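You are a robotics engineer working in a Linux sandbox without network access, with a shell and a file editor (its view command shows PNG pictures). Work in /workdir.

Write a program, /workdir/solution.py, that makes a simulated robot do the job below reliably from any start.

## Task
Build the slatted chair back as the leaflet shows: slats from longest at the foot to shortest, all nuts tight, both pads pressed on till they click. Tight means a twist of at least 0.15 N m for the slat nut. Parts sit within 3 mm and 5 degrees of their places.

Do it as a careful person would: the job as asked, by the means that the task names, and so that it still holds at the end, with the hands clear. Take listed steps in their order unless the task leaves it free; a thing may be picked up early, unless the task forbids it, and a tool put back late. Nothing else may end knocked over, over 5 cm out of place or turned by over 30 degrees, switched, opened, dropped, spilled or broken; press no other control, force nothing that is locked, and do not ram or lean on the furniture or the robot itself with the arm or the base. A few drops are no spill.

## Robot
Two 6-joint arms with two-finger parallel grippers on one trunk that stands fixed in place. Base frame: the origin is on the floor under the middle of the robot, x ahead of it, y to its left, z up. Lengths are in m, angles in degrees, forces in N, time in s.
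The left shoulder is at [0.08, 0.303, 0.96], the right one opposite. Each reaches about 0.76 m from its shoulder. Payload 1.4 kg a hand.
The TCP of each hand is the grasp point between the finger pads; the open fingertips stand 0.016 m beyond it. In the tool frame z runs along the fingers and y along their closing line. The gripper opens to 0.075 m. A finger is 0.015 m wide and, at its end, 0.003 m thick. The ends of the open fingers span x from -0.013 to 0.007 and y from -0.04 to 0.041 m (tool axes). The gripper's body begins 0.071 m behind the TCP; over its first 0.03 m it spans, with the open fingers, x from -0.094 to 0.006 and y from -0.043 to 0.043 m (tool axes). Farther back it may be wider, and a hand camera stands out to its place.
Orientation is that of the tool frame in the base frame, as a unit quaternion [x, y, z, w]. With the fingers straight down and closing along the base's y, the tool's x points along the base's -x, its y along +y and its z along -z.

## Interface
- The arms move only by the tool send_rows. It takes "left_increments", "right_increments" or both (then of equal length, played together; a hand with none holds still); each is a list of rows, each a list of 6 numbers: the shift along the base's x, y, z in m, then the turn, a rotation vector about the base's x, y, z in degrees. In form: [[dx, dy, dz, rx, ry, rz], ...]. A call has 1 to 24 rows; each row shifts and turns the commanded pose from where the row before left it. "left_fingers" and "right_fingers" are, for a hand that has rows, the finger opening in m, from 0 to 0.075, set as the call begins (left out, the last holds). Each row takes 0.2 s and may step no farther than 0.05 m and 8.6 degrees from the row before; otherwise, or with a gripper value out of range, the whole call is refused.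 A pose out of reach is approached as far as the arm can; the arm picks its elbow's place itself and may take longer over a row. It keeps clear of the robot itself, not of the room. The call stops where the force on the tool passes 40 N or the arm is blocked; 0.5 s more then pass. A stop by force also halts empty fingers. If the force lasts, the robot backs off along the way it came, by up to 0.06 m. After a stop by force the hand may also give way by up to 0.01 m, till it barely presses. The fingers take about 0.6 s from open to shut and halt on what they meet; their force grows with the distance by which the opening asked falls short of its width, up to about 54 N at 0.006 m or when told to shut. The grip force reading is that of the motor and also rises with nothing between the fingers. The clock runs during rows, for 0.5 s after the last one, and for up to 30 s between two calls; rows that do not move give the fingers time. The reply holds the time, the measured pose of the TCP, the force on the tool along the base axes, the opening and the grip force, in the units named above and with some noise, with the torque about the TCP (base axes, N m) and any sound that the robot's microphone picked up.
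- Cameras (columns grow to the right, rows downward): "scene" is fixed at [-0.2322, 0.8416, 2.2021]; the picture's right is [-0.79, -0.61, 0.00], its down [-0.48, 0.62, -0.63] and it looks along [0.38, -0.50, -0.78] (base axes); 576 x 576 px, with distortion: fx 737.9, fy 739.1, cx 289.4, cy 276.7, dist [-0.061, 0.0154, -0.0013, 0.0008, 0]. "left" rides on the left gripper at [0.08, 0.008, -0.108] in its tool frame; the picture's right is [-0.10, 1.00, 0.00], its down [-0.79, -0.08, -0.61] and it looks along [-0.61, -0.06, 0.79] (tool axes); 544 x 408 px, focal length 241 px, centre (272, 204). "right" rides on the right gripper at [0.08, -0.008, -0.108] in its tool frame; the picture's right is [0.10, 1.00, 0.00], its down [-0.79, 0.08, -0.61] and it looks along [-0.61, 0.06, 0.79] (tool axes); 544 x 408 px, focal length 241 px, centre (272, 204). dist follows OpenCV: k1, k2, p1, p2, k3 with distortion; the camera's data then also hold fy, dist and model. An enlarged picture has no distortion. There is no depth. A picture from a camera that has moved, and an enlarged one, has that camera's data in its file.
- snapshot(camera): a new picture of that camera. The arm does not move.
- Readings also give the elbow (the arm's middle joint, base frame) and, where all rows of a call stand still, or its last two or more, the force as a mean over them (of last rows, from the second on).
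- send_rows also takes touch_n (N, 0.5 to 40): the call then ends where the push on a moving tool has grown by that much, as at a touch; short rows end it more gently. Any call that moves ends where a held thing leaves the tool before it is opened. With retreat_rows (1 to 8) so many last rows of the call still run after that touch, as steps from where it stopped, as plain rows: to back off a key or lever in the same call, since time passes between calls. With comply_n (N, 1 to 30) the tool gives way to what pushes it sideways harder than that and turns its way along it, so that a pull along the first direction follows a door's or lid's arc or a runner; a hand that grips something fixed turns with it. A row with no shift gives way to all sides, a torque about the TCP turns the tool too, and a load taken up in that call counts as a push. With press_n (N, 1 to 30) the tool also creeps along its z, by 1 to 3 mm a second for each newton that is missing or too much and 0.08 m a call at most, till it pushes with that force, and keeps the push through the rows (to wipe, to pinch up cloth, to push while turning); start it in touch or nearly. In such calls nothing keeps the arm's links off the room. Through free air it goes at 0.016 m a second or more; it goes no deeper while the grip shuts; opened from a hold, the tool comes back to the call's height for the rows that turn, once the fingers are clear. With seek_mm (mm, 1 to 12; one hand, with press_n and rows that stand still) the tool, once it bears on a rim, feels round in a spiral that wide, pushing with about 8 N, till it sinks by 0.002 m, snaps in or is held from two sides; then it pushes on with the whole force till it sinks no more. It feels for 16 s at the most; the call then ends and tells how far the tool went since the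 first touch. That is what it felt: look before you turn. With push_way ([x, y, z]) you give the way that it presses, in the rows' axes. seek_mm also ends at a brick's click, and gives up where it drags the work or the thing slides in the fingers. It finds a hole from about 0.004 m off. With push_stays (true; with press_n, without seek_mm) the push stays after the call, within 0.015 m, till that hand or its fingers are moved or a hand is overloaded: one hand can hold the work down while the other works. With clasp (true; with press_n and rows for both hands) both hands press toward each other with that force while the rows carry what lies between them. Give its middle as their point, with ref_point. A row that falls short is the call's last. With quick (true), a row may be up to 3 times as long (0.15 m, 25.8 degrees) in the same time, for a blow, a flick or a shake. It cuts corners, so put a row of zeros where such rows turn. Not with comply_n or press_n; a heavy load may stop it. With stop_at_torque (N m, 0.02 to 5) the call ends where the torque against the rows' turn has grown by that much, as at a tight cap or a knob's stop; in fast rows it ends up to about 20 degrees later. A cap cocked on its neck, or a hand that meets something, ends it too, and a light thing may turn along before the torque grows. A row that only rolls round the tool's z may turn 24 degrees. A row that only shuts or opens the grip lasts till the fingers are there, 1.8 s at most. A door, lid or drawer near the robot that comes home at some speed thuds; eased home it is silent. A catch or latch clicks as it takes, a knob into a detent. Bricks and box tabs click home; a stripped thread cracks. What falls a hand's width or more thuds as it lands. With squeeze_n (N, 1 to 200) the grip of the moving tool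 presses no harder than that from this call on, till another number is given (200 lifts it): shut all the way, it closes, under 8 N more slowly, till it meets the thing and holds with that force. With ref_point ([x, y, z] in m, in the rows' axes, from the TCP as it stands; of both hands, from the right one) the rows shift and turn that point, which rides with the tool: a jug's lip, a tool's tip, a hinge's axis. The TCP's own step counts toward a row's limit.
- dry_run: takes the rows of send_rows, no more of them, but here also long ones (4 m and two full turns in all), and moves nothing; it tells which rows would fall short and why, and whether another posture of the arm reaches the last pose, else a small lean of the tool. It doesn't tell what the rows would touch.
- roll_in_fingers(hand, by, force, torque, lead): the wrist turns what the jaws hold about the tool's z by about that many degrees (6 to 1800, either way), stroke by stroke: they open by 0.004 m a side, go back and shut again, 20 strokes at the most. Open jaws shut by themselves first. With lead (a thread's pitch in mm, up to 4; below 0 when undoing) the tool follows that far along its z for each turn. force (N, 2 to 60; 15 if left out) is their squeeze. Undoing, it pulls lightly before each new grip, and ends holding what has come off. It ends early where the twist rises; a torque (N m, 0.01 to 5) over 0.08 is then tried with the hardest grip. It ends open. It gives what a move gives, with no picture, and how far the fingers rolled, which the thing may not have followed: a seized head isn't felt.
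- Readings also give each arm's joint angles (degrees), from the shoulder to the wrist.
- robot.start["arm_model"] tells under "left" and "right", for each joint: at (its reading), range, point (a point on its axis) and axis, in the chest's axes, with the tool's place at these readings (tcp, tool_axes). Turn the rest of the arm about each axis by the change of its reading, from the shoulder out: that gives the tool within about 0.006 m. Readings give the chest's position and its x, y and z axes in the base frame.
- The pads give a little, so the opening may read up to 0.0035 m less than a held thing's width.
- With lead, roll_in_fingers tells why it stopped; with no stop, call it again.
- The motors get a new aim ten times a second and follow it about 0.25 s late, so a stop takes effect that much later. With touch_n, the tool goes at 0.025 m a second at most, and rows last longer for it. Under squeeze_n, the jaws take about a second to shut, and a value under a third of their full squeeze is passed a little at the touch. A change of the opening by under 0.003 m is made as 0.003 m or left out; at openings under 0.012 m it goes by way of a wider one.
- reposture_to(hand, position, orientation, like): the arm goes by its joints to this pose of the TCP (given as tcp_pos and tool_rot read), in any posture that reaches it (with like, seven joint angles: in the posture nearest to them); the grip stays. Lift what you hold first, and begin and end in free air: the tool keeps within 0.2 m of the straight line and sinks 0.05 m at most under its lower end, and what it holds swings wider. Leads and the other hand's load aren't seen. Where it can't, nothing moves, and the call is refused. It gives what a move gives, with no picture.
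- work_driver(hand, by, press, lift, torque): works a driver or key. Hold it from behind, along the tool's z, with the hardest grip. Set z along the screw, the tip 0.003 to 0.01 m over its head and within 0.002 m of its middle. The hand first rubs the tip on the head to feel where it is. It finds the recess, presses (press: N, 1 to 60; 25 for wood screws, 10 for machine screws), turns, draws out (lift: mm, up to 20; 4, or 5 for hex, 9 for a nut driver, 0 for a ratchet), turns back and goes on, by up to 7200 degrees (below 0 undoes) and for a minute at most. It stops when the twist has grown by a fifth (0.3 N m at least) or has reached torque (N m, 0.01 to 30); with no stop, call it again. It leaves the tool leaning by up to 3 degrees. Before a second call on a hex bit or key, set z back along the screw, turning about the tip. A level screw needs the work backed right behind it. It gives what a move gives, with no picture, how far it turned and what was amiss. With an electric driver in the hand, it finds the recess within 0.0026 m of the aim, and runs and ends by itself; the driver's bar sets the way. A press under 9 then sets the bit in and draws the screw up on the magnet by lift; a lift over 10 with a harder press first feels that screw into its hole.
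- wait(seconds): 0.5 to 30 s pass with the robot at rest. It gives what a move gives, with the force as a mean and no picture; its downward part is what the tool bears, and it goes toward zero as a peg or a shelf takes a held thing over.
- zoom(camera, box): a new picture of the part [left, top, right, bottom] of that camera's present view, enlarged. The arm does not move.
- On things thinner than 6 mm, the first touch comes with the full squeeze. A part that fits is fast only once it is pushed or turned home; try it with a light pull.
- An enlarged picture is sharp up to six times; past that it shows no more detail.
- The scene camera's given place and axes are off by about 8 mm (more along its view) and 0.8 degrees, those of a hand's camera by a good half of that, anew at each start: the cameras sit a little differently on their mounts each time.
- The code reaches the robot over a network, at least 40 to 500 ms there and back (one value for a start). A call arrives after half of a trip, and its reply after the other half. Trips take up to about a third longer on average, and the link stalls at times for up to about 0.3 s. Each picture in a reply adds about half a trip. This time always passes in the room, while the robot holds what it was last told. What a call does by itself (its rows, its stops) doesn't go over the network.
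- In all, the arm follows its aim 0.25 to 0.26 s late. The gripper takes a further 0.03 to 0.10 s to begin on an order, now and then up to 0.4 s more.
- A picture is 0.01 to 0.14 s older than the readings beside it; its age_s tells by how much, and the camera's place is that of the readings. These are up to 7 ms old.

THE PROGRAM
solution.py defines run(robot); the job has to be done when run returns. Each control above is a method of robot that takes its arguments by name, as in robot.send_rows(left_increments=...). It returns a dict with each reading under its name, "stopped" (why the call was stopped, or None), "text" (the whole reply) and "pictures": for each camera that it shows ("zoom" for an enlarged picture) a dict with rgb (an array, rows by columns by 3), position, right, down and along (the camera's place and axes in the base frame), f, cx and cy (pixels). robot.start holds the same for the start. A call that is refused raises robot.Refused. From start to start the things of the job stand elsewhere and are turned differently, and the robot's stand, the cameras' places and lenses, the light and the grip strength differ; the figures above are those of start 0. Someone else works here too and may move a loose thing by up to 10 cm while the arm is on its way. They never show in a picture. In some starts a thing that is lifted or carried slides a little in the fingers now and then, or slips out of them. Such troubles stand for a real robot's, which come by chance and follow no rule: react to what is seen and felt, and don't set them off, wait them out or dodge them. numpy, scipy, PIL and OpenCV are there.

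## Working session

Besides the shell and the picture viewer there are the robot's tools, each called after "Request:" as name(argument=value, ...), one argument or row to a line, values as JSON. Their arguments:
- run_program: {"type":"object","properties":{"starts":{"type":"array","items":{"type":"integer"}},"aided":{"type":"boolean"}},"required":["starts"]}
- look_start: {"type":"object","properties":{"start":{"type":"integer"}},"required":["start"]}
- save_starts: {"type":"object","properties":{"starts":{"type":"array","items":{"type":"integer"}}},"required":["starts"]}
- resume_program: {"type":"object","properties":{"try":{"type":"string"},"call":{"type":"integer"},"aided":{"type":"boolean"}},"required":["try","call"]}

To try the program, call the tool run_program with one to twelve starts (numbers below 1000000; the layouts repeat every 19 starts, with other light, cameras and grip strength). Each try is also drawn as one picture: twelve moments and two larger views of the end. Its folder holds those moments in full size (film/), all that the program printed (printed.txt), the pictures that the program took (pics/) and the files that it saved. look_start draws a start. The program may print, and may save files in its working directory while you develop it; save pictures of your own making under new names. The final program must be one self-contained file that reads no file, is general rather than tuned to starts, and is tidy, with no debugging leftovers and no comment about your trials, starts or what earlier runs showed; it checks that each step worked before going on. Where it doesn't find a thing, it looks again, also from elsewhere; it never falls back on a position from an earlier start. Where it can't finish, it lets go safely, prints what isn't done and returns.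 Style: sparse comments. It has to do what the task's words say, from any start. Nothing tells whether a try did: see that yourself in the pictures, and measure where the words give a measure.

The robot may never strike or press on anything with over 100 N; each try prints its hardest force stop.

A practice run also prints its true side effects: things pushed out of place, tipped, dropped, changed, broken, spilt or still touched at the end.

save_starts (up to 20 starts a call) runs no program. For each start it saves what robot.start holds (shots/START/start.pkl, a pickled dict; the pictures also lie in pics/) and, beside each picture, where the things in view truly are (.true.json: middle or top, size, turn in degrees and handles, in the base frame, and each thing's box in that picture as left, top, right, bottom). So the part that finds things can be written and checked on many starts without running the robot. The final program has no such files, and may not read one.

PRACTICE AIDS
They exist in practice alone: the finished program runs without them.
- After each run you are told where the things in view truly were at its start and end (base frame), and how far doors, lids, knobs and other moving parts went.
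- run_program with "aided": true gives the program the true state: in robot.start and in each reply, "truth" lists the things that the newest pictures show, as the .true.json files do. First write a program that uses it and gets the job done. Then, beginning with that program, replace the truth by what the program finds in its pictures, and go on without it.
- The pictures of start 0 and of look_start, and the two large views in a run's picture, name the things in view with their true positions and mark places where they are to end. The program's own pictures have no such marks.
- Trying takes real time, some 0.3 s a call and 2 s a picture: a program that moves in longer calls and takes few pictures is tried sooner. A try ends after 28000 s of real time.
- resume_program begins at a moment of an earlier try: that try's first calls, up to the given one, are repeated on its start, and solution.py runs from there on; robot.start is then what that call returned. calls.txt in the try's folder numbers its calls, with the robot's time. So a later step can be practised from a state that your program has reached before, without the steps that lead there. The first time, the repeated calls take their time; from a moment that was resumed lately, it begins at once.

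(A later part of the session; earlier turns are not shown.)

```bash
cd /workdir; cat src/c_vision.py
```

```text
def ramp(x, a, b):
    return np.clip((x - a) / (b - a), 0, 1)


class View:
    """One picture, with the camera's true pose as far as it is known."""

    def __init__(self, picture, arm):
        self.rgb = np.asarray(picture['rgb']).astype(np.float32)
        self.f, self.centre = picture['f'], np.array([picture['cx'], picture['cy']]) - .5
        self.size = np.array(self.rgb.shape[1::-1])
        self.smooth = cv2.GaussianBlur(np.sqrt(self.rgb + 4), (0, 0), .8)
        self.T, self.q, self.play = arm.camera(), arm.q, arm.play
        self.cover(arm.eye, arm.width, arm.eye_doubt)

    def cover(self, eye, width, margin):
        """Mask the gripper's body and, unless margin is None, its fingers."""
        self.mask = np.zeros(self.rgb.shape[:2], np.uint8)
        for rings in finger_pieces(width) if margin is not None else []:
            outline = cv2.convexHull(self.project(move(inv(eye), np.vstack(rings) * MM)).round().astype(np.int32))
            cv2.fillConvexPoly(self.mask, outline, 1)
            cv2.polylines(self.mask, [outline], True, 1, int(2 * margin * self.f / 130 + 3))
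        self.mask[max(0, int(self.centre[1] + .33 * self.f)):] = 1

    def sort_colours(self, wood):
        """Rate each pixel against the table's colour; returns that colour as this picture shows it."""
        logs = np.log(cv2.GaussianBlur(self.rgb, (0, 0), .7) + 4)
        tint = np.dstack([logs[..., 2] - logs[..., 0], logs[..., 1] - logs[..., 0], logs[..., 1]])
        bright = tint[(self.mask == 0) & (tint[..., 2] > np.percentile(tint[..., 2], 50))]
        for width in (.2, .1):
            like = bright[(np.abs(bright[:, :2] - wood[:2]) < width).all(1)]
            if len(like) > 3000:
                wood = np.median(like, 0)
        cool, green, light = np.moveaxis(tint - wood, 2, 0)
        teal = ramp(green, .14, .22) * ramp(green - cool / 3, .05, .11) * ramp(cool - green, .45, .3) * ramp(cool - green, -.15, -.03)
        self.colour = {
            'teal': teal,
            'grey': ramp(cool, .1, .22) * ramp(green - .5 * cool, .2, .1) * ramp(cool, .75, .6) * ramp(light, -1, -.7) * (1 - teal),
            'black': ramp(light, -.6, -1.1) * ramp(cool, -.3, -.1) * ramp(green, .5, .35),
            'board': ramp(cool, -.18, -.3),
            'table': ramp(np.abs(cool), .25, .15) * ramp(green, .2, .1) * ramp(light, -1.8, -1.4)}
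        return wood

    def project(self, P):
        return self.f * P[..., :2] / np.maximum(P[..., 2:], 1e-3) + self.centre

    def free(self, uv, margin=3):
        inside = ((uv >= margin) & (uv < self.size - 1 - margin)).all(-1)
        ij = np.clip(uv, 0, self.size - 1).round().astype(int)
        return inside & (self.mask[ij[..., 1], ij[..., 0]] == 0)

    def shows(self, P):
        """Whether the world points P are all in sight, and from well above."""
        return self.free(self.project(move(inv(self.T), P))).all() and unit(self.T[:3, 3] - P.mean(0))[2] > .65

    def sample(self, uv, image=None):
        uv = uv.astype(np.float32)
        return cv2.remap(self.smooth if image is None else image, uv[..., 0], uv[..., 1], cv2.INTER_LINEAR,
                         borderMode=cv2.BORDER_REPLICATE)

    def probe(self, colour, P):
        """How much the world points P have this colour, and which of them are in sight."""
        uv = self.project(move(inv(self.T), P))
        return self.sample(uv.reshape(-1, uv.shape[-2], 2), self.colour[colour]).reshape(uv.shape[:-1]), self.free(uv, 1)

    @staticmethod
    def strength(step):
        grey = step.mean(-1)
        return np.sqrt(grey ** 2 + 3 * ((step - grey[..., None]) ** 2).sum(-1))

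    def steps_across(self, uv, normal, reach, keep=4):
        """The strongest steps in colour along each normal: their offsets in pixels and their strengths."""
        line = uv[:, None] + np.arange(-reach - 1, reach + 2)[:, None] * normal[:, None]
        along = normal[:, None, ::-1] * [1, -1]
        colours = sum(self.sample(line + t * along) for t in (-1.5, 0, 1.5)) / 3
        g = self.strength(colours[:, 2:] - colours[:, :-2]) * self.free(line[:, 1:-1], 1)
        before, here, after = g[:, :-2], g[:, 1:-1], g[:, 2:]
        peak = np.where((here >= before) & (here > after) & (before > 0) & (after > 0), here, 0)
        fine = np.clip(.5 * (before - after) / np.minimum(before - 2 * here + after, -1e-6), -.5, .5)
        k = np.argsort(-peak, 1)[:, :keep]
        return k + 1 - reach + np.take_along_axis(fine, k, 1), np.take_along_axis(peak, k, 1)

    def hidden(self, P, others, grow=1):
        hidden = np.zeros(len(P), bool)
        for shape, T in others:
            hidden[~hidden] = shape.hides(move(inv(T), self.T[:3, 3]), move(inv(T), P[~hidden]), grow)
        return hidden

    def edges(self, shape, T, others=()):
        """The edge points in sight of a shape at T: their indices, pixels, normals and pixels per mm."""
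        C = inv(self.T) @ T
        i = np.where(shape.visible(inv(C)[:3, 3]))[0]
        P = move(C, shape.P[i])
        uv, scale = self.project(P), self.f * MM / np.maximum(P[:, 2], .02)
        along = self.project(P + shape.D[i] @ C[:3, :3].T * MM) - uv
        ok = self.free(uv) & (P[:, 2] > .02) & (np.linalg.norm(along, axis=1) > .2 * scale)
        ok[ok] = ~self.hidden(move(T, shape.P[i[ok]]), others)
        return i[ok], uv[ok], unit(along[ok])[:, ::-1] * [1, -1], scale[ok]


@dataclass
class Fit:
    T: np.ndarray
    information: np.ndarray
    score: float
    count: int


def fit(views, shape, T, prior, others=(), reaches=(3, 2, 1)):
    """Lay a shape's edges onto the pictures, starting from the pose T, whose covariance is prior."""
    guess, weight = T, np.linalg.inv(prior)
    for reach in reaches:
        found = []
        for view in views:
            i, uv, normal, scale = view.edges(shape, T, others)
            if len(i) > 2:
                offset, g = view.steps_across(uv, normal, int(min(60, 3 + 1.3 * reach * scale.max())))
                g = g ** 2 / (g ** 2 + .25 ** 2) * np.sqrt(g / (g.max(1, keepdims=True) + 1e-6))
                found.append((view, i, normal, (uv * normal).sum(1)[:, None] + offset, g, scale))
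        if not found:
            return Fit(guess, np.zeros((6, 6)), 0, 0)
        for width in reach * np.array([.6, .5, .4, .35, .3, .25]):
            H, b, hits = np.zeros((6, 6)), np.zeros(6), []
            for view, i, normal, target, g, scale in found:
                world = move(T, shape.P[i])
                P = move(inv(view.T), world)
                miss = target - (view.project(P) * normal).sum(1)[:, None]
                w = g * np.exp(-.5 * (miss / np.hypot(width * scale, .6)[:, None]) ** 2)
                w /= w.sum(1, keepdims=True) + .15
                G = np.c_[normal, -(normal * P[:, :2]).sum(1) / P[:, 2]] * (view.f / P[:, 2:]) @ view.T[:3, :3].T
                J = np.c_[G, np.cross(world - T[:3, 3], G)]
                trust = .25 / (np.hypot(.15 * scale, .4) ** 2 + (.3 * width * scale) ** 2)
                H += (J.T * (trust * w.sum(1))) @ J
                b += J.T @ (trust * (w * miss).sum(1))
                hits.append(w.sum(1))
            T = nudge(T, np.linalg.solve(H + weight, b - weight @ gap(T, guess)))
    hits = np.concatenate(hits)
    return Fit(T, H, float(hits.mean()), len(hits))


def slide(view, shape, poses, reach, others=()):
    """Slide each pose across the picture by up to reach mm onto the edges there; best first."""
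    found = []
    for T in poses:
        i, uv, normal, scale = view.edges(shape, T, others)
        if len(i) < 12:
            continue
        some = np.linspace(0, len(i) - 1, min(len(i), 160)).astype(int)
        scale = np.median(scale)
        pitch = max(1., .6 * scale, reach * scale / 16)
        span = int(reach * scale / pitch) + 1
        shifts = np.mgrid[-span:span + 1, -span:span + 1].reshape(2, -1).T * pitch
        uv, step = uv[some] + shifts[:, None], max(1.2, .8 * pitch) * normal[some]
        g = view.strength(view.sample(uv + step) - view.sample(uv - step)) ** 2
        score = np.where(view.free(uv, 1), g / (g + .8 ** 2), .2).mean(1)
        found.append((score.max(), pose(p=view.T[:3, :2] @ shifts[np.argmax(score)] * MM / scale) @ T))
    return [T for _, T in sorted(found, key=lambda entry: -entry[0])]


def colour_shares(view, kind, poses, others=()):
    """For each pose and each group of probes, how well the colours agree; nan where the group is out of sight."""
    poses, shares = np.array(poses), []
    for points, wanted in kind.shape.probes:
        P = points @ poses[:, :3, :3].transpose(0, 2, 1) + poses[:, None, :3, 3]
        value, seen = view.probe(kind.colour, P)
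        seen &= ~view.hidden(P.reshape(-1, 3), others).reshape(seen.shape)
        share = ((1 - np.abs(value - wanted)) * seen).sum(1) / np.maximum(seen.sum(1), 1)
        shares.append(np.where(seen.sum(1) > 1, share + .15 * (1 - wanted), np.nan))
    return np.array(shares).T


def colour_match(view, kind, T, others=(), unseen=.7):
    return np.nan_to_num(colour_shares(view, kind, [T], others), nan=unseen).min()


def centred(view, kind, T):
    """Slide a slat over its patch of colour until its hole and its ends agree."""
    ray = (T - view.T)[:3, 3]
    poses = [pose(p=ray / ray[2] * rise * MM) @ T @ turn(z=yaw) for rise in (0, 6, -6, -13, -20) for yaw in (0, -3, 3)]
    shifts = [shift(along, across) for along in range(-60, 61, 3) for across in (-8, -4, 0, 4, 8)]
    poses = np.array([U @ S for U in poses for S in shifts])
    scores = np.nan_to_num(colour_shares(view, kind, poses)).sum(1)
    best = poses[scores > scores.max() - .05]
    return best[np.argmin(np.linalg.norm(best[:, :3, 3] - np.median(best[:, :3, 3], 0), axis=1))]


def patches(view, kind, table, most):
    """Poses on the table at which a patch of the right colour and outline lies."""
    cell = 2 if kind.size[0] < 100 else 3
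    grid = np.mgrid[160:760:cell, -800:800:cell] * MM
    value, seen = view.probe(kind.colour, np.dstack([*grid, np.full(grid[0].shape, table + kind.middle * MM)]))
    value, seen = value * seen, seen.astype(np.float32)
    half = int(norm(kind.size) / 2 + 14) // cell
    x, y = np.mgrid[-half:half + 1, -half:half + 1] * cell
    scores, yaws = [], np.arange(0, min(kind.period, 180), 45 if kind.size[0] < 40 else 15 if kind.size[0] < 100 else 4)
    for yaw in yaws * DEG:
        beyond = np.maximum(np.abs(x * np.cos(yaw) + y * np.sin(yaw)) - kind.size[0] / 2,
                            np.abs(y * np.cos(yaw) - x * np.sin(yaw)) - kind.size[1] / 2)
        means = []
        for zone in (beyond < -2, (beyond > 5) & (beyond < 13)):
            kernel = zone.astype(np.float32) / zone.sum()
            means.append(cv2.filter2D(value, -1, kernel) / np.maximum(cv2.filter2D(seen, -1, kernel), .7))
        scores.append(means[0] - means[1])
    best, which, poses = np.max(scores, 0), np.argmax(scores, 0), []
    while len(poses) < most and best.max() > .25:
        i, j = np.unravel_index(np.argmax(best), best.shape)
        poses.append(pose(p=[*grid[:, i, j], table + kind.rest * MM]) @ turn(z=yaws[which[i, j]]))
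        apart = move(inv(poses[-1]), np.dstack([*grid, grid[0]]))[..., :2] / MM
        best[(np.abs(apart) < .75 * np.array(kind.size)).all(2)] = 0
    return poses
```

```bash
cd /workdir; cat src/d_arm.py
```

```text
class Trouble(Exception):
    """A step did not work."""


class Chain:
    """The arm as its motors read it."""

    def __init__(self, start, hand):
        model, chest = start['arm_model'][hand], np.round(start['chest position'], 3)
        self.used = [j for j, axis in enumerate(model['axis']) if np.any(axis)]
        self.at = np.radians(model['at'])[self.used]
        self.low, self.high = np.radians(model['range'])[self.used].T
        self.point = np.array(model['point'])[self.used] + chest
        self.axis = unit(np.array(model['axis'])[self.used])
        self.tool = pose(Rotation.from_matrix(np.array(model['tool_axes']).T).as_matrix(), model['tcp'] + chest)

    def forward(self, q, jacobian=False):
        R, t, points, axes = np.eye(3), np.zeros(3), [], []
        for p, a, angle in zip(self.point, self.axis, q - self.at):
            points.append(R @ p + t)
            axes.append(R @ a)
            R = R @ rot(a * angle)
            t = points[-1] - R @ p
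        T = pose(R, t) @ self.tool
        return (T, np.c_[np.cross(axes, T[:3, 3] - points), axes].T) if jacobian else T

    def solve(self, T, q):
        for k in range(20):
            F, J = self.forward(q, True)
            e = gap(T, F)
            if np.abs(e).max() < 1e-6:
                return q
            d = J.T @ np.linalg.solve(J @ J.T + 1e-7 * np.eye(6), e)
            q = q + d * min(1, .6 / np.abs(d).max())
            if q[2] < 20 * DEG and k > 4:
                break
            q[2] = max(q[2], 20 * DEG)
        return None


class Arm:
    BASE, JOINTS, MOUNT, SLACK = (slice(k, k + 6) for k in range(0, 24, 6))
    USUAL = np.r_[np.zeros(18), np.array([.12, 0, 0, 0, .12, .12]) * DEG]
    SPREAD = np.r_[[8 * MM] * 3, [1 * DEG] * 3, [2.5 * DEG] * 6, [5 * MM] * 3, [.6 * DEG] * 3,
                   np.array([.06, .02, .02, .03, .06, .06]) * DEG]

    def __init__(self, link, name):
        self.link, self.name, self.chain = link, name, Chain(link.reply, name)
        self.side = 1 if name == 'left' else -1
        self.mount = shift(80, 8 * self.side, -108) @ turn(z=5.6 * self.side) @ turn(y=-37.74) @ turn(z=90)
        self.eye, self.eye_doubt = self.mount.copy(), 8
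        self.errors, self.wood = self.USUAL.copy(), np.array([-.25, -.07, 5.])
        self.q, self.aim = self.chain.at.copy(), self.chain.at.copy()
        self.play, self.way = np.zeros(6), np.zeros(6)
        self.bias, self.lag = np.zeros(6), np.array([.27, 1.1, .6, .55, .55, .5]) * DEG
        self.doubt = np.tile(np.diag([.3, .25]) ** 2, (6, 1, 1))
        self.kick = np.full((2, 6), .2 * DEG)
        self.held = self.grip = None
        self.astray = False
        self.read(link.reply)

    def read(self, reply):
        def value(key):
            return np.array(reply[f'{self.name}_{key}'])
        q = np.radians(value('joint angles'))[self.chain.used]
        F, J = self.chain.forward(q, True)
        W = np.repeat([.1 * MM, .05 * DEG], 3) ** -2.
        miss = gap(pose(Rotation.from_quat(value('tool_rot')).as_matrix(), value('tcp_pos')), F)
        q += np.linalg.solve((J.T * W) @ J + np.eye(6) / (.06 * DEG) ** 2, J.T @ (W * miss))
        self.q, self.play = q, np.clip(self.play + (q - self.q) / (.12 * DEG), -1, 1)
        self.width = float(value('gripper_width')) / MM
        self.force = np.array(reply.get(f'{self.name}_mean force', value('ft_force')))
        self.torque = value('torque')[2]

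    def camera(self, q=None, play=None, errors=None):
        q, play = (self.q, self.play) if q is None else (q, play)
        x = self.errors if errors is None else errors
        flange = self.chain.forward(q + x[self.JOINTS] - x[self.SLACK] * play)
        return nudge(np.eye(4), x[self.BASE]) @ flange @ self.mount @ nudge(np.eye(4), x[self.MOUNT])

    def tool(self, q=None):
        return self.camera(q, self.play) @ inv(self.eye)

    def joints(self, T, near=None, margin=0):
        """The motor angles that truly put the tool at T; None if it is out of reach."""
        x, chain = self.errors, self.chain
        flange = inv(nudge(np.eye(4), x[self.BASE])) @ T @ self.eye @ inv(self.mount @ nudge(np.eye(4), x[self.MOUNT]))
        offset = x[self.JOINTS] - x[self.SLACK] * self.play
        if near is None:
            dx, dy = (flange @ shift(z=-200))[:2, 3] - chain.point[0, :2]
            swing = np.arctan2(dy, dx) / DEG
            roll = (heading(flange @ turn(y=180)) - swing + 180) % 360 - 180
            if abs(roll) > 135 or np.hypot(dx, dy) > .6:
                return None
            near = np.radians([-swing * self.side, 45, 75, 60, 90, roll * self.side])
        q = chain.solve(flange, near + offset)
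        if q is None:
            return None
        q -= offset
        x, y, z = (chain.forward(q) @ shift(-38, 0, -86))[:3, 3]
        from_trunk = norm(np.maximum([x - .11, abs(y) - .41, z - .865], 0)) / MM
        low, high = np.maximum(chain.low / DEG + 1.5, [-90, -24, 27, -90, 0, -180]), np.minimum(chain.high / DEG - 1.5, 154)
        room = np.minimum(q / DEG - low, high - q / DEG) / [1, 1, 2, 1, 1, 1]
        return q if room.min() > margin and from_trunk > 130 + 2 * margin else None

    def effort(self, T, margin):
        """How awkward it is to hold the tool at T."""
        q = self.joints(T, margin=margin) if -.48 < T[2, 0] < .3 and abs(T[2, 1]) < .35 else None
        return np.inf if q is None else (q[5] / (130 * DEG)) ** 2 + (max(0, 55 - q[2] / DEG) / 25) ** 2

    def picture(self, call, **arguments):
        pictures = self.link.ask(call, camera=self.name, **arguments)['pictures']
        return View(pictures['zoom' if call == 'zoom' else self.name], self)

    def snapshot(self):
        view = self.picture('snapshot')
        self.wood = view.sort_colours(self.wood)
        return view

    def zoom(self, wide, point, radius):
        P = move(inv(self.camera()), point)
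        half = wide.size * np.clip(radius * MM * wide.f / max(P[2], .02) / wide.size[1], 1 / 12, 1 / 2.5)
        middle = np.clip(wide.project(P), half, wide.size - half)
        return self.picture('zoom', box=[int(v) for v in np.r_[middle - half, middle + half]])

    def look(self, point, radius):
        wide = self.snapshot()
        return [wide, self.zoom(wide, point, radius)]

    def send(self, aims, fingers=None, **options):
        frames = [self.chain.forward(q) for q in [self.aim, *aims]]
        rows = [(gap(B, A) / np.repeat([1, DEG], 3)).tolist() for A, B in itertools.pairwise(frames)]
        if fingers is not None:
            options[f'{self.name}_fingers'] = float(np.clip(fingers * MM, 0, .075))
        reply = self.link.call('send_rows', **{f'{self.name}_increments': rows}, **options)
        self.aim = np.array(aims[-1])
        if reply['stopped'] or 'out of reach' in reply['text']:
            self.aim, self.astray = self.q + self.bias * ('now the measured one' not in reply['text']), True
            return False
        return True

    def rest(self, rows=3, **options):
        return self.send([self.aim] * rows, **options)

    def steps(self, a, b, mm):
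        e = gap(self.chain.forward(b), self.chain.forward(a))
        size = max(norm(e[:3]) / MM, norm(e[3:]) / DEG * 5, np.abs(b - a).max() / DEG * 3.5)
        n = max(1, int(np.ceil(size / mm)))
        return [a + (b - a) * (k + 1) / n for k in range(n)]

    def follow(self, path, speed=38, still=3, free=True, wait=0, **options):
        """Run through the joint angles of path, aiming beyond them by as much as friction holds each joint back."""
        aims, last = [self.aim] * (1 + wait), self.q
        for q in path:
            moving = np.abs(q - last) > .03 * DEG
            self.way = np.where(moving, np.sign(q - last), self.way)
            ahead = self.bias + self.lag * self.way * np.where(moving, 1, .6)
            if np.abs(last + ahead - aims[-1]).max() > .6 * DEG:
                aims += self.steps(aims[-1], last + ahead, 38)
            aims += self.steps(aims[-1], q + ahead, speed)
            before, last = last, q
        aims = aims[1:] + aims[-1:] * still
        if not all(self.send(part, **options) for part in np.array_split(aims, (len(aims) + 23) // 24)):
            return False
        if free and still > 1 and not self.astray:
            self.learn(before)
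        return True

    def learn(self, before):
        """Update each joint's friction and sag from where it came to rest."""
        for j in np.where((self.q - before) * self.way > .1 * DEG)[0]:
            h, P = np.array([1, self.way[j]]), self.doubt[j] + np.diag([.04, .015]) ** 2
            gain = P @ h / (h @ P @ h + .2 ** 2)
            self.doubt[j] = P - np.outer(gain, h @ P)
            miss = self.aim[j] - self.q[j] - self.bias[j] - self.lag[j] * self.way[j]
            self.bias[j] += gain[0] * miss
            self.lag[j] = np.clip(self.lag[j] + gain[1] * miss, .1 * DEG, 3 * DEG)

    def reset(self):
        """Give the robot a known aim again; only in free air."""
        aim, like = self.q + self.bias, np.zeros(7)
        T, like[self.chain.used] = self.chain.forward(aim), aim / DEG
        self.link.call('reposture_to', hand=self.name, position=T[:3, 3].tolist(), like=like.tolist(),
                       orientation=Rotation.from_matrix(T[:3, :3]).as_quat().tolist())
        self.aim, self.astray = aim, False

    def line(self, start, T):
        """Joint angles along the straight line from the angles start to the pose T."""
        end = self.joints(T)
        if end is None:
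            raise Trouble(f'the {self.name} hand does not reach')
        first, path = self.tool(start), []
        n = int(max(norm(T[:3, 3] - first[:3, 3]) / .075, np.abs(end - start).max() / (21 * DEG))) + 1
        for t in np.arange(1, n) / n:
            q = start + t * (end - start)
            straight = self.joints(pose(self.tool(q)[:3, :3], first[:3, 3] + t * (T - first)[:3, 3]), q)
            path.append(q if straight is None else straight)
        return path + [end]

    def go(self, *poses, **options):
        path = [self.q]
        for T in poses:
            path += self.line(path[-1], T)
        return self.follow(path[1:], **options)

    def jacobian(self, grip):
        here = self.tool() @ grip
        return np.array([gap(self.tool(self.q + 1e-3 * d) @ grip, here) for d in np.eye(6)]).T / 1e-3

    def pulse(self, step):
        """Turn joints by less than friction allows in a steady move, with a brief pull."""
        way, before, centre = np.sign(step), self.q, self.q + self.bias
        j = (way > 0).astype(int), np.arange(6)
        self.way = np.zeros(6)
        self.send([centre + way * (self.lag + self.kick[j]) + 2.5 * step, centre])
        self.kick[j] = np.minimum(self.kick[j] + np.clip(way * (step - self.q + before), -.15 * DEG, .2 * DEG), 1.2 * DEG)

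    def land(self, T, grip, beyond=3):
        """Aim with the wrist, then lower the point grip of the tool through T with the shoulder alone."""
        for tolerance in np.linspace(.22, .5, 10):
            e, J = gap(T, self.tool() @ grip), self.jacobian(grip)
            miss, step = e - J[:, 1] * e[2] / J[2, 1], np.zeros(6)
            square = abs(miss[5]) < .9 * DEG
            if square and norm(miss[:2]) < tolerance * MM:
                break
            axes, joints = ([0, 1, 2], [1, 3, 4]) if square else ([0, 1, 2, 5], [1, 3, 4, 5])
            step[joints] = np.linalg.solve(J[np.ix_(axes, joints)], e[axes])
            step[1] = 0
            self.pulse(np.clip(step, -.8 * DEG, .8 * DEG) * (np.abs(step) > .04 * DEG))
        self.way = np.zeros(6)
        self.follow([self.q + np.eye(6)[1] * (e[2] - beyond * MM) / J[2, 1]], speed=2.5, still=2, free=False)

    def press(self, newtons, until_click=False):
        """Push straight down, harder and harder, until the hand bears with this force."""
        while self.force[2] < newtons and not (until_click and self.link.clicks):
            deeper = self.joints(shift(z=-np.clip(newtons - self.force[2], 4, 9)) @ self.tool(self.aim), self.aim)
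            if deeper is None or (self.tool() - self.tool(deeper))[2, 3] > .12:
                return
            if not self.send(self.steps(self.aim, deeper, 4.6) + [deeper] * 2):
                raise Trouble(f'the {self.name} arm was stopped while it pressed')


class Link:
    def __init__(self, robot):
        self.robot, self.reply, self.clicks = robot, robot.start, 0
        self.arms = [Arm(self, name) for name in ('left', 'right')]

    def ask(self, name, **arguments):
        try:
            reply = getattr(self.robot, name)(**arguments)
        except self.robot.Refused as refusal:
            raise Trouble(f'the robot refused: {refusal}') from refusal
        self.clicks += len(re.findall('heard:.*(snap|click)', reply['text']))
        return reply

    def call(self, name, **arguments):
        self.reply = self.ask(name, **arguments)
        for arm in self.arms:
            arm.read(self.reply)
        return self.reply
```

```bash
cd /workdir; cat src/e_parts.py src/f_job.py
```

```text
@dataclass(eq=False)
class Kind:
    """Lengths in mm: middle and rest are the usual heights of its outline and its bottom above the table."""
    name: str
    shape: Shape
    colour: str
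    size: tuple
    middle: float
    rest: float
    period: int
    squeeze: float = 200
    yaws: tuple = (0, 180)
    tilts: tuple = (0,)
    leans: tuple = (0,)
    tips: tuple = (2.5,)

    def width(self, grip):
        return self.size[int(abs(grip[1, 0]) < .7)]

    def grips(self):
        """The ways to take it: its pose in the tool frame before and after the fingers shut, and a cost."""
        for yaw, tilt, lean, tips in itertools.product(self.yaws, self.tilts, self.leans, self.tips):
            height = tips + 6 * np.sin(abs(tilt) * DEG)
            before = shift(z=height + 33 * np.sin(abs(lean) * DEG)) @ down(yaw, tilt, lean) @ shift(z=-16)
            after = shift(z=height) @ down(yaw, tilt) @ shift(z=-16)
            yield inv(before), inv(after), (tilt / 25) ** 2 + abs(lean) / 4 + (tips - self.tips[0]) / 4


SPINE = Kind('spine', spine_shape(), 'grey', (363, 56), 14, 0, 360, tilts=(0, 10, 20), leans=(0, -5, 5), tips=(4,))
BUFFER = Kind('buffer', buffer_shape(), 'black', (36, 32), 11, 3, 180, 20, (0, 90, 180, 270), (0, 10, 20))
NUT = Kind('nut', nut_shape(), 'grey', (25, 25), 24, 13, 45, 30, range(0, 360, 45), leans=(0, -5, 5), tips=(3.5,))
PAD = Kind('pad', pad_shape(), 'black', (74, 52), 27, 9, 180, 30, tilts=(0, 10, 20), leans=range(-15, 16, 3), tips=(3,))
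SLATS = [Kind(f'{name} slat', slat_shape(length, keys), 'teal', (length, 40), 32, 21, 180,
              tilts=(0, 8, 15, 20, 25), tips=(-4, .7))
         for name, length, keys in (('extra long', 320, (-KEY_AT, KEY_AT)), ('long', 284, ()), ('medium', 248, ()),
                                    ('short', 212, ()))]


@dataclass(eq=False)
class Step:
    """One part and its seat on the spine, or on the part of the step base.

    The part meets its post travel mm above the seat and, until it is fastened, stands proud mm above it.
    rests are places on the spine where it can wait for a new grip.
    """
    name: str
    kind: Kind
    seat: np.ndarray
    travel: float
    rests: list
    proud: int = 0
    base: 'Step' = None


def leaflet():
    slat, nut, pad = BAR_TOP + BUFFER_HEIGHT, BAR_TOP + BUFFER_HEIGHT + SLAT_HEIGHT + 1, KEY_FOOT + 1

    def on_slats(out, rise):
        incline = (bow(out + 20) - bow(out - 20)) / 40 / DEG
        return [shift(x, 0, slat + SLAT_HEIGHT) @ turn(z=90 * way) @ shift(out, 0, rise) @ turn(y=-incline)
                for x in POSTS[1:] for way in (-1, 1)]
    on_bar = [shift(x + 40, 0, BAR_TOP) @ turn(z=yaw) for x in POSTS[:3] for yaw in (0, 90)]
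    on_foot = [shift(-161, 0, FOOT_TOP) @ turn(z=90)]
    buffers = [Step(f'buffer {k + 1}', BUFFER, shift(x, 0, BAR_TOP), POST_TOP - BAR_TOP, on_bar) for k, x in enumerate(POSTS)]
    slats = [Step(kind.name, kind, shift(x, 0, slat) @ turn(z=90), POST_TOP - slat, on_foot) for kind, x in zip(SLATS, POSTS)]
    nuts = [Step(f'nut {k + 1}', NUT, shift(x, 0, nut), STUD_TOP - nut, on_slats(36, .2), 6) for k, x in enumerate(POSTS)]
    pads = [Step(f'pad {k + 1}', PAD, shift(x, 0, pad), KEY_TOP - pad, on_slats(57, 2.8), 2, slats[0])
            for k, x in enumerate((KEY_AT, -KEY_AT))]
    return buffers + slats + nuts + pads


def recognise(views, kind, T, reach, others=(), fresh=False):
    """The best fit of a part within about reach mm of T, or None; fresh if T comes from its colour alone."""
    long = kind.size[0] > 100
    height, tilt = (8, 2 if long else 8) if fresh else (4, 1 if long else 4)
    prior = spread(np.eye(3), np.array([reach, reach, height]), np.array([tilt, tilt, 10]))
    yaws = range(0, kind.period, 15) if kind is NUT or (fresh and not long) else (-2, 0, 2) if fresh else (0,)
    guesses = [T] + slide(views[not long], kind.shape, [T @ turn(z=yaw) for yaw in yaws], reach, others)[:3]
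    fits = [fit(views, kind.shape, guess, prior, others, (5, 3, 1.5, 1)) for guess in guesses]
    fits = [f for f in fits if f.count > 60 and f.score > (.6 if long else .68)
            and (colour_match(views[0], kind, f.T, others, .7 * (not fresh)) > .6 or (f.score > .72 and not fresh))]
    if not fits:
        return None
    best = max(fits, key=lambda f: f.score)
    ray = (best.T - views[0].T)[:3, 3]
    flat = pose(p=ray / ray[2] * (T - best.T)[2, 3]) @ level(best.T)
    flat = fit(views, kind.shape, flat, spread(np.eye(3), np.array([reach, reach, 3]), np.array([.4, .4, 10])), others)
    return flat if flat.score > best.score - .025 else best


def find_spine(view, table):
    """The spine, wholly in sight anywhere in a wide picture, however wrong the camera's pose still is."""
    (inside, _), (outside, _) = SPINE.shape.probes

    def share(colour, points, poses):
        return np.prod(view.probe(colour, np.array([move(T, points) for T in poses])), 0).mean(1)
    guesses = [pose(p=(patch - view.T)[:3, 3] * far) @ patch @ shift(along, across) @ turn(z=yaw + end)
               for patch in patches(view, SPINE, table, 3) for far in np.arange(-.25, .16, .05)
               for along in range(-75, 76, 15) for across in (-10, 0, 10) for yaw in (-4, 0, 4) for end in (0, 180)]
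    if not guesses:
        return None
    scores = share('grey', inside, guesses) + share('table', outside, guesses)
    fits = [fit([view], SPINE.shape, guess, spread(np.eye(3), 20, 5), (), (10, 6, 4, 2, 1))
            for guess in slide(view, SPINE.shape, [guesses[k] for k in np.argsort(-scores)[:20]], 15)[:6]]
    fits = [f for f in fits if f.score > .55 and share('grey', inside, [f.T]) > .7
            and share('table', outside, [f.T]) > .55]
    return max(fits, key=lambda f: f.score, default=None)


class Calibration:
    """Finds the true kinematics of both arms, and the spine, from views of the spine."""

    def __init__(self, arms, spine):
        self.arms, self.spine, self.sights = arms, level(spine), []
        self.covariance = np.diag(np.r_[Arm.SPREAD, Arm.SPREAD, [.03] * 3, .1] ** 2)

    def add(self, arm, view, found):
        noise = np.linalg.inv(found.information + np.eye(6)) + spread(np.eye(3), .5, .12)
        weight = np.linalg.cholesky(np.linalg.inv(noise)).T
        self.sights.append((arm, view.q, view.play, inv(view.T) @ found.T, weight))

    def jacobian(self, arm, q, play, seen):
        """How the spine's place as seen, less its true place, changes with each unknown."""
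        here, J, first = arm.camera(q, play) @ seen, np.zeros((6, 52)), 24 * self.arms.index(arm)
        for k, d in enumerate(np.eye(24) * 1e-5):
            J[:, first + k] = gap(arm.camera(q, play, arm.errors + d) @ seen, here) / 1e-5
        J[[0, 1, 2, 5], range(48, 52)] = -1
        return gap(here, self.spine), J

    def solve(self, rounds):
        """Returns how far each view is off, in standard deviations."""
        prior = np.r_[Arm.SPREAD, Arm.SPREAD, [1] * 4] ** -2.
        for _ in range(rounds):
            H = np.diag(prior)
            b = prior * np.r_[np.ravel([Arm.USUAL - arm.errors for arm in self.arms]), np.zeros(4)]
            terms = [(weight @ e, weight @ J) for *sight, weight in self.sights for e, J in [self.jacobian(*sight)]]
            trust = np.ones(len(terms))
            for _ in range(5):
                self.covariance = np.linalg.inv(H + sum(t * J.T @ J for t, (_, J) in zip(trust, terms)))
                step = self.covariance @ (b - sum(t * J.T @ e for t, (e, J) in zip(trust, terms)))
                off = np.array([norm(e + J @ step) for e, J in terms])
                trust = 1 / (1 + (off / 4) ** 4)
            for k, arm in enumerate(self.arms):
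                arm.errors = arm.errors + step[24 * k:24 * k + 24]
            self.spine = nudge(self.spine, np.r_[step[48:51], 0, 0, step[51]])
        return off

    def doubt(self, arm, q):
        """Covariance of where the spine will be seen from the joint angles q."""
        _, J = self.jacobian(arm, q, arm.play, inv(arm.camera(q, arm.play)) @ self.spine)
        return J @ self.covariance @ J.T


def fit_fingers(arm, views):
    """Find the fingers in pictures that were all taken at the present opening."""
    eye = arm.mount @ nudge(np.eye(4), np.r_[0, 0, 0, arm.errors[Arm.MOUNT][3:]])
    for view in views:
        view.T = eye
        view.cover(eye, arm.width, None)
    shape, prior = fingers_shape(arm.width), spread(np.eye(3), 6, .3)
    guesses = slide(views[0], shape, [shift(*d * np.array([.6, 0, -.8])) for d in (-10, -5, 0, 5, 10)], 14)[:2]
    found = max((fit(views, shape, guess, prior, (), (4, 2, 1)) for guess in guesses), key=lambda f: f.score)
    if found.score < .5:
        raise Trouble(f'the {arm.name} camera does not show its fingers')
    arm.eye, arm.eye_doubt = inv(found.T) @ eye, 1




CLEAR = 68


def outline(T, length, width):
    return move(T, ring(length, width, 1, 10, n=2) * MM)


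class Bench:
    """Moves the hands over the table and keeps track of what stands on it."""

    def __init__(self, robot):
        self.link = Link(robot)
        self.arms = self.left, self.right = self.link.arms
        self.spine, self.origin, self.table, self.fitted = None, None, .74, {}
        self.lost, self.dropped = False, None

    def things(self, but=None):
        """The spine and what is on it, as shapes with their poses."""
        parts = [(step.kind.shape, self.spine @ T) for step, T in self.fitted.items() if step is not but]
        return [(SPINE.shape, self.spine)] + parts

    def raised(self, arm, T):
        """The tool pose T at a height where the hand and its load pass over everything, drawn in if need be."""
        lowest = (T @ shift(z=16))[2, 3] - 3 * MM
        if arm.held:
            lowest = min(lowest, (T @ arm.grip)[2, 3])
        clear = CLEAR + 26 * any(step.kind is PAD for step in self.fitted)
        T = pose(p=UP * max(0, self.table + clear * MM - lowest)) @ T
        inward = unit(np.r_[arm.chain.point[0, :2] - T[:2, 3], 0])
        return next((U for d in range(0, 80, 4) if arm.joints(U := pose(p=inward * d * MM) @ T) is not None), T)

    def go(self, arm, *poses, **options):
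        arrived = arm.go(*poses, **options)
        if arm.held and arm.width < arm.held.size[1] - 8:
            name, arm.held, self.dropped = arm.held.name, None, arm.tool()[:2, 3]
            raise Trouble(f'the {name} slipped out of the {arm.name} hand')
        if not arrived:
            raise Trouble(f'the {arm.name} arm was stopped on its way')

    def rise(self, arm, still=0, **options):
        here = arm.tool()
        high, halfway = self.raised(arm, here), shift(z=18) @ here
        if high[2, 3] > here[2, 3] + 6 * MM:
            poses = [halfway, high] if high[2, 3] > halfway[2, 3] and arm.joints(halfway) is not None else [high]
            self.go(arm, *poses, still=still, **options)
        if arm.astray:
            arm.reset()

    def travel(self, arm, T, still=5, **options):
        other = self.arms[arm is self.left]
        if norm((other.tool() - T)[:2, 3]) < .36 or other.tool()[1, 3] * other.side < .22:
            self.park(other)
        self.rise(arm)
        self.go(arm, self.raised(arm, T), still=still, **options)

    def park(self, arm):
        self.rise(arm)
        self.go(arm, pose(p=[.22, .58 * arm.side, np.clip(arm.tool()[2, 3], .88, .93)]) @ down(50 * arm.side), still=0)

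    def look_over(self, arm, points, heights=(.17,), **options):
        """A wide picture, from high up, that has the points clear of the fingers as far as can be."""
        choices, middle = [], points.mean(0)
        for yaw, tilt, lean in itertools.product(range(-90, 91, 45), (0, 10, 20), (-8, 0, 8)):
            R = down(yaw, tilt, lean)
            eye = R @ arm.eye
            ray = eye[:3, :3] @ [0, -.42, 1]
            for height, back in itertools.product(heights, (0, .04, .08, .14)):
                p = middle - eye[:3, 3] + ray * (self.table + height + eye[2, 3] - middle[2]) / ray[2]
                T = pose(p=p + back * unit(np.r_[arm.chain.point[0, :2] - p[:2], 0])) @ R
                P = move(inv(T @ arm.eye), points)
                worst = np.maximum(np.abs(P[:, 0]) / P[:, 2], np.abs(P[:, 1] / P[:, 2] + .44) / .34).max()
                choices.append((max(worst, .85) + abs(yaw) / 900 + abs(lean) / 200 + tilt / 400 + back + height, T))
        for _, T in sorted(choices, key=lambda choice: choice[0]):
            if T[0, 3] > .2 and arm.joints(T, margin=4) is not None:
                self.travel(arm, T, **options)
                return arm.snapshot()
        raise Trouble(f'the {arm.name} camera has no view of that place')

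    def search_spine(self, arm, **options):
        spots = [(.41, 0), (.48, .04), (.34, .04), (.41, -.1), (.41, .12), (.54, 0), (.27, 0)]
        places = [self.spine] * (self.spine is not None) + [pose(p=[*spot, self.table]) @ turn(z=90) for spot in spots]
        for place in places:
            view = self.look_over(arm, outline(place, 400, 130), **options)
            if found := find_spine(view, self.table):
                return view, found
        raise Trouble('the spine is not to be seen')

    def calibrate(self):
        self.park(self.left)
        self.park(self.right)
        calibration = None
        for arm in self.arms:
            arm.errors = Arm.USUAL.copy()
            view, found = self.search_spine(arm, fingers=40)
            calibration = calibration or Calibration(self.arms, found.T)
            calibration.add(arm, view, found)
            calibration.solve(3)
            self.spine, self.table = calibration.spine, calibration.spine[2, 3]
            views, candidates = [], self.viewpoints(arm)
            for _ in range(14):
                doubts = [calibration.doubt(arm, q) for q in candidates]
                k = int(np.argmax([np.linalg.slogdet(P + spread(np.eye(3), .5, .12))[1] for P in doubts]))
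                self.go(arm, arm.tool(candidates.pop(k)), still=5)
                view, P = arm.snapshot(), doubts[k] + spread(np.eye(3), 1, .3)
                views.append(view)
                guess = slide(view, SPINE.shape, [calibration.spine], min(30, 3 * np.trace(P[:3, :3]) ** .5 / MM))
                found = fit([view], SPINE.shape, (guess or [calibration.spine])[0], 4 * P, (), (8, 5, 3, 2, 1))
                if found.score < .62:
                    found = find_spine(view, self.table)
                if found:
                    calibration.add(arm, view, found)
                    off = calibration.solve(2)
                if sum(sight[0] is arm for sight in calibration.sights) > 10:
                    break
            fit_fingers(arm, [arm.zoom(view, (arm.tool() @ shift(z=4))[:3, 3], 30)] + views)
        self.spine, self.table = calibration.spine, calibration.spine[2, 3]
        if len(off) < 16 or np.mean(off > 8) > .2:
            raise Trouble('the views of the spine do not agree')
        self.origin = self.spine[:2, 3].copy()

    def viewpoints(self, arm):
        """Joint angles of many different poses from which the camera sees most of the spine."""
        random, found = np.random.default_rng(1), []
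        landmarks = move(self.spine, np.c_[np.r_[POSTS, -160], np.zeros(5), np.full(5, 20)] * MM)
        for _ in range(4000):
            offset = random.uniform([-.2, -.12, .115], [.02, .3, .19]) * [1, arm.side, 1]
            T = pose(p=self.spine[:3, 3] + offset) @ down(*random.uniform([-110, -12, -10], [110, 28, 10]))
            P = move(inv(T @ arm.eye), landmarks)
            in_sight = (np.abs(P[:, 0]) < P[:, 2]) & (P[:, 1] > -.72 * P[:, 2]) & (P[:, 1] < 0)
            if in_sight.sum() > 3 and T[0, 3] > .22 and (q := arm.joints(T, margin=4)) is not None:
                found.append(q)
            if len(found) == 50:
                break
        return found

    def see_spine(self, arm, views, reach=4, loose=(), but=None):
        """Take the spine's pose afresh from these pictures."""
        others = self.things(but)[1:] + list(loose) + ([(arm.held.shape, arm.tool() @ arm.grip)] if arm.held else [])
        flat = pose(p=[*self.spine[:2, 3], self.table]) @ turn(z=heading(self.spine))
        for reach in (reach, 30):
            guesses = [flat] if reach < 5 else slide(views[0], SPINE.shape, [flat @ turn(z=a) for a in range(-9, 10, 3)], reach, others)
            prior = spread(np.eye(3), np.array([reach, reach, 2]), np.array([.4, .4, reach / 4]))
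            for guess in guesses[:3]:
                guess = pose(p=[*guess[:2, 3], self.table]) @ turn(z=heading(guess))
                found = fit(views, SPINE.shape, guess, prior, others, (5, 3, 1.5, 1))
                if found.score > .55 and found.count > 80:
                    self.spine = found.T
                    return
        self.lost = True
        raise Trouble('the spine is not where it was')

    def see_grip(self, arm, views):
        """Take the held part's pose in the fingers afresh from these pictures."""
        kind, tool = arm.held, arm.tool()
        views = views if kind in SLATS else views[-1:]
        prior = spread(tool, np.array([4, .8, 4]), np.array([2, 8, 10 if kind is NUT else 1.5]))
        fits = []
        for reach, swings in ((8, (0,)), (22, range(-36, 37, 6))):
            guesses = [tool @ turn(y=swing) @ arm.grip @ turn(z=yaw) for swing in swings
                       for yaw in ((0, -15, 15) if kind is NUT else (0,))]
            guesses = guesses[:3] + slide(views[-1], kind.shape, guesses, reach)[:reach // 5]
            fits += [fit(views, kind.shape, guess, prior, self.things(), (4, 2.5, 1.5, 1)) for guess in guesses]
            found = max(fits, key=lambda f: f.score)
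            if found.score > .68:
                break
        if found.score < .5:
            raise Trouble(f'the {kind.name} is not to be seen in the {arm.name} hand')
        spin = round(heading(inv(found.T) @ tool @ arm.grip) / kind.period) * kind.period
        arm.grip = inv(tool) @ found.T @ turn(z=spin)
```

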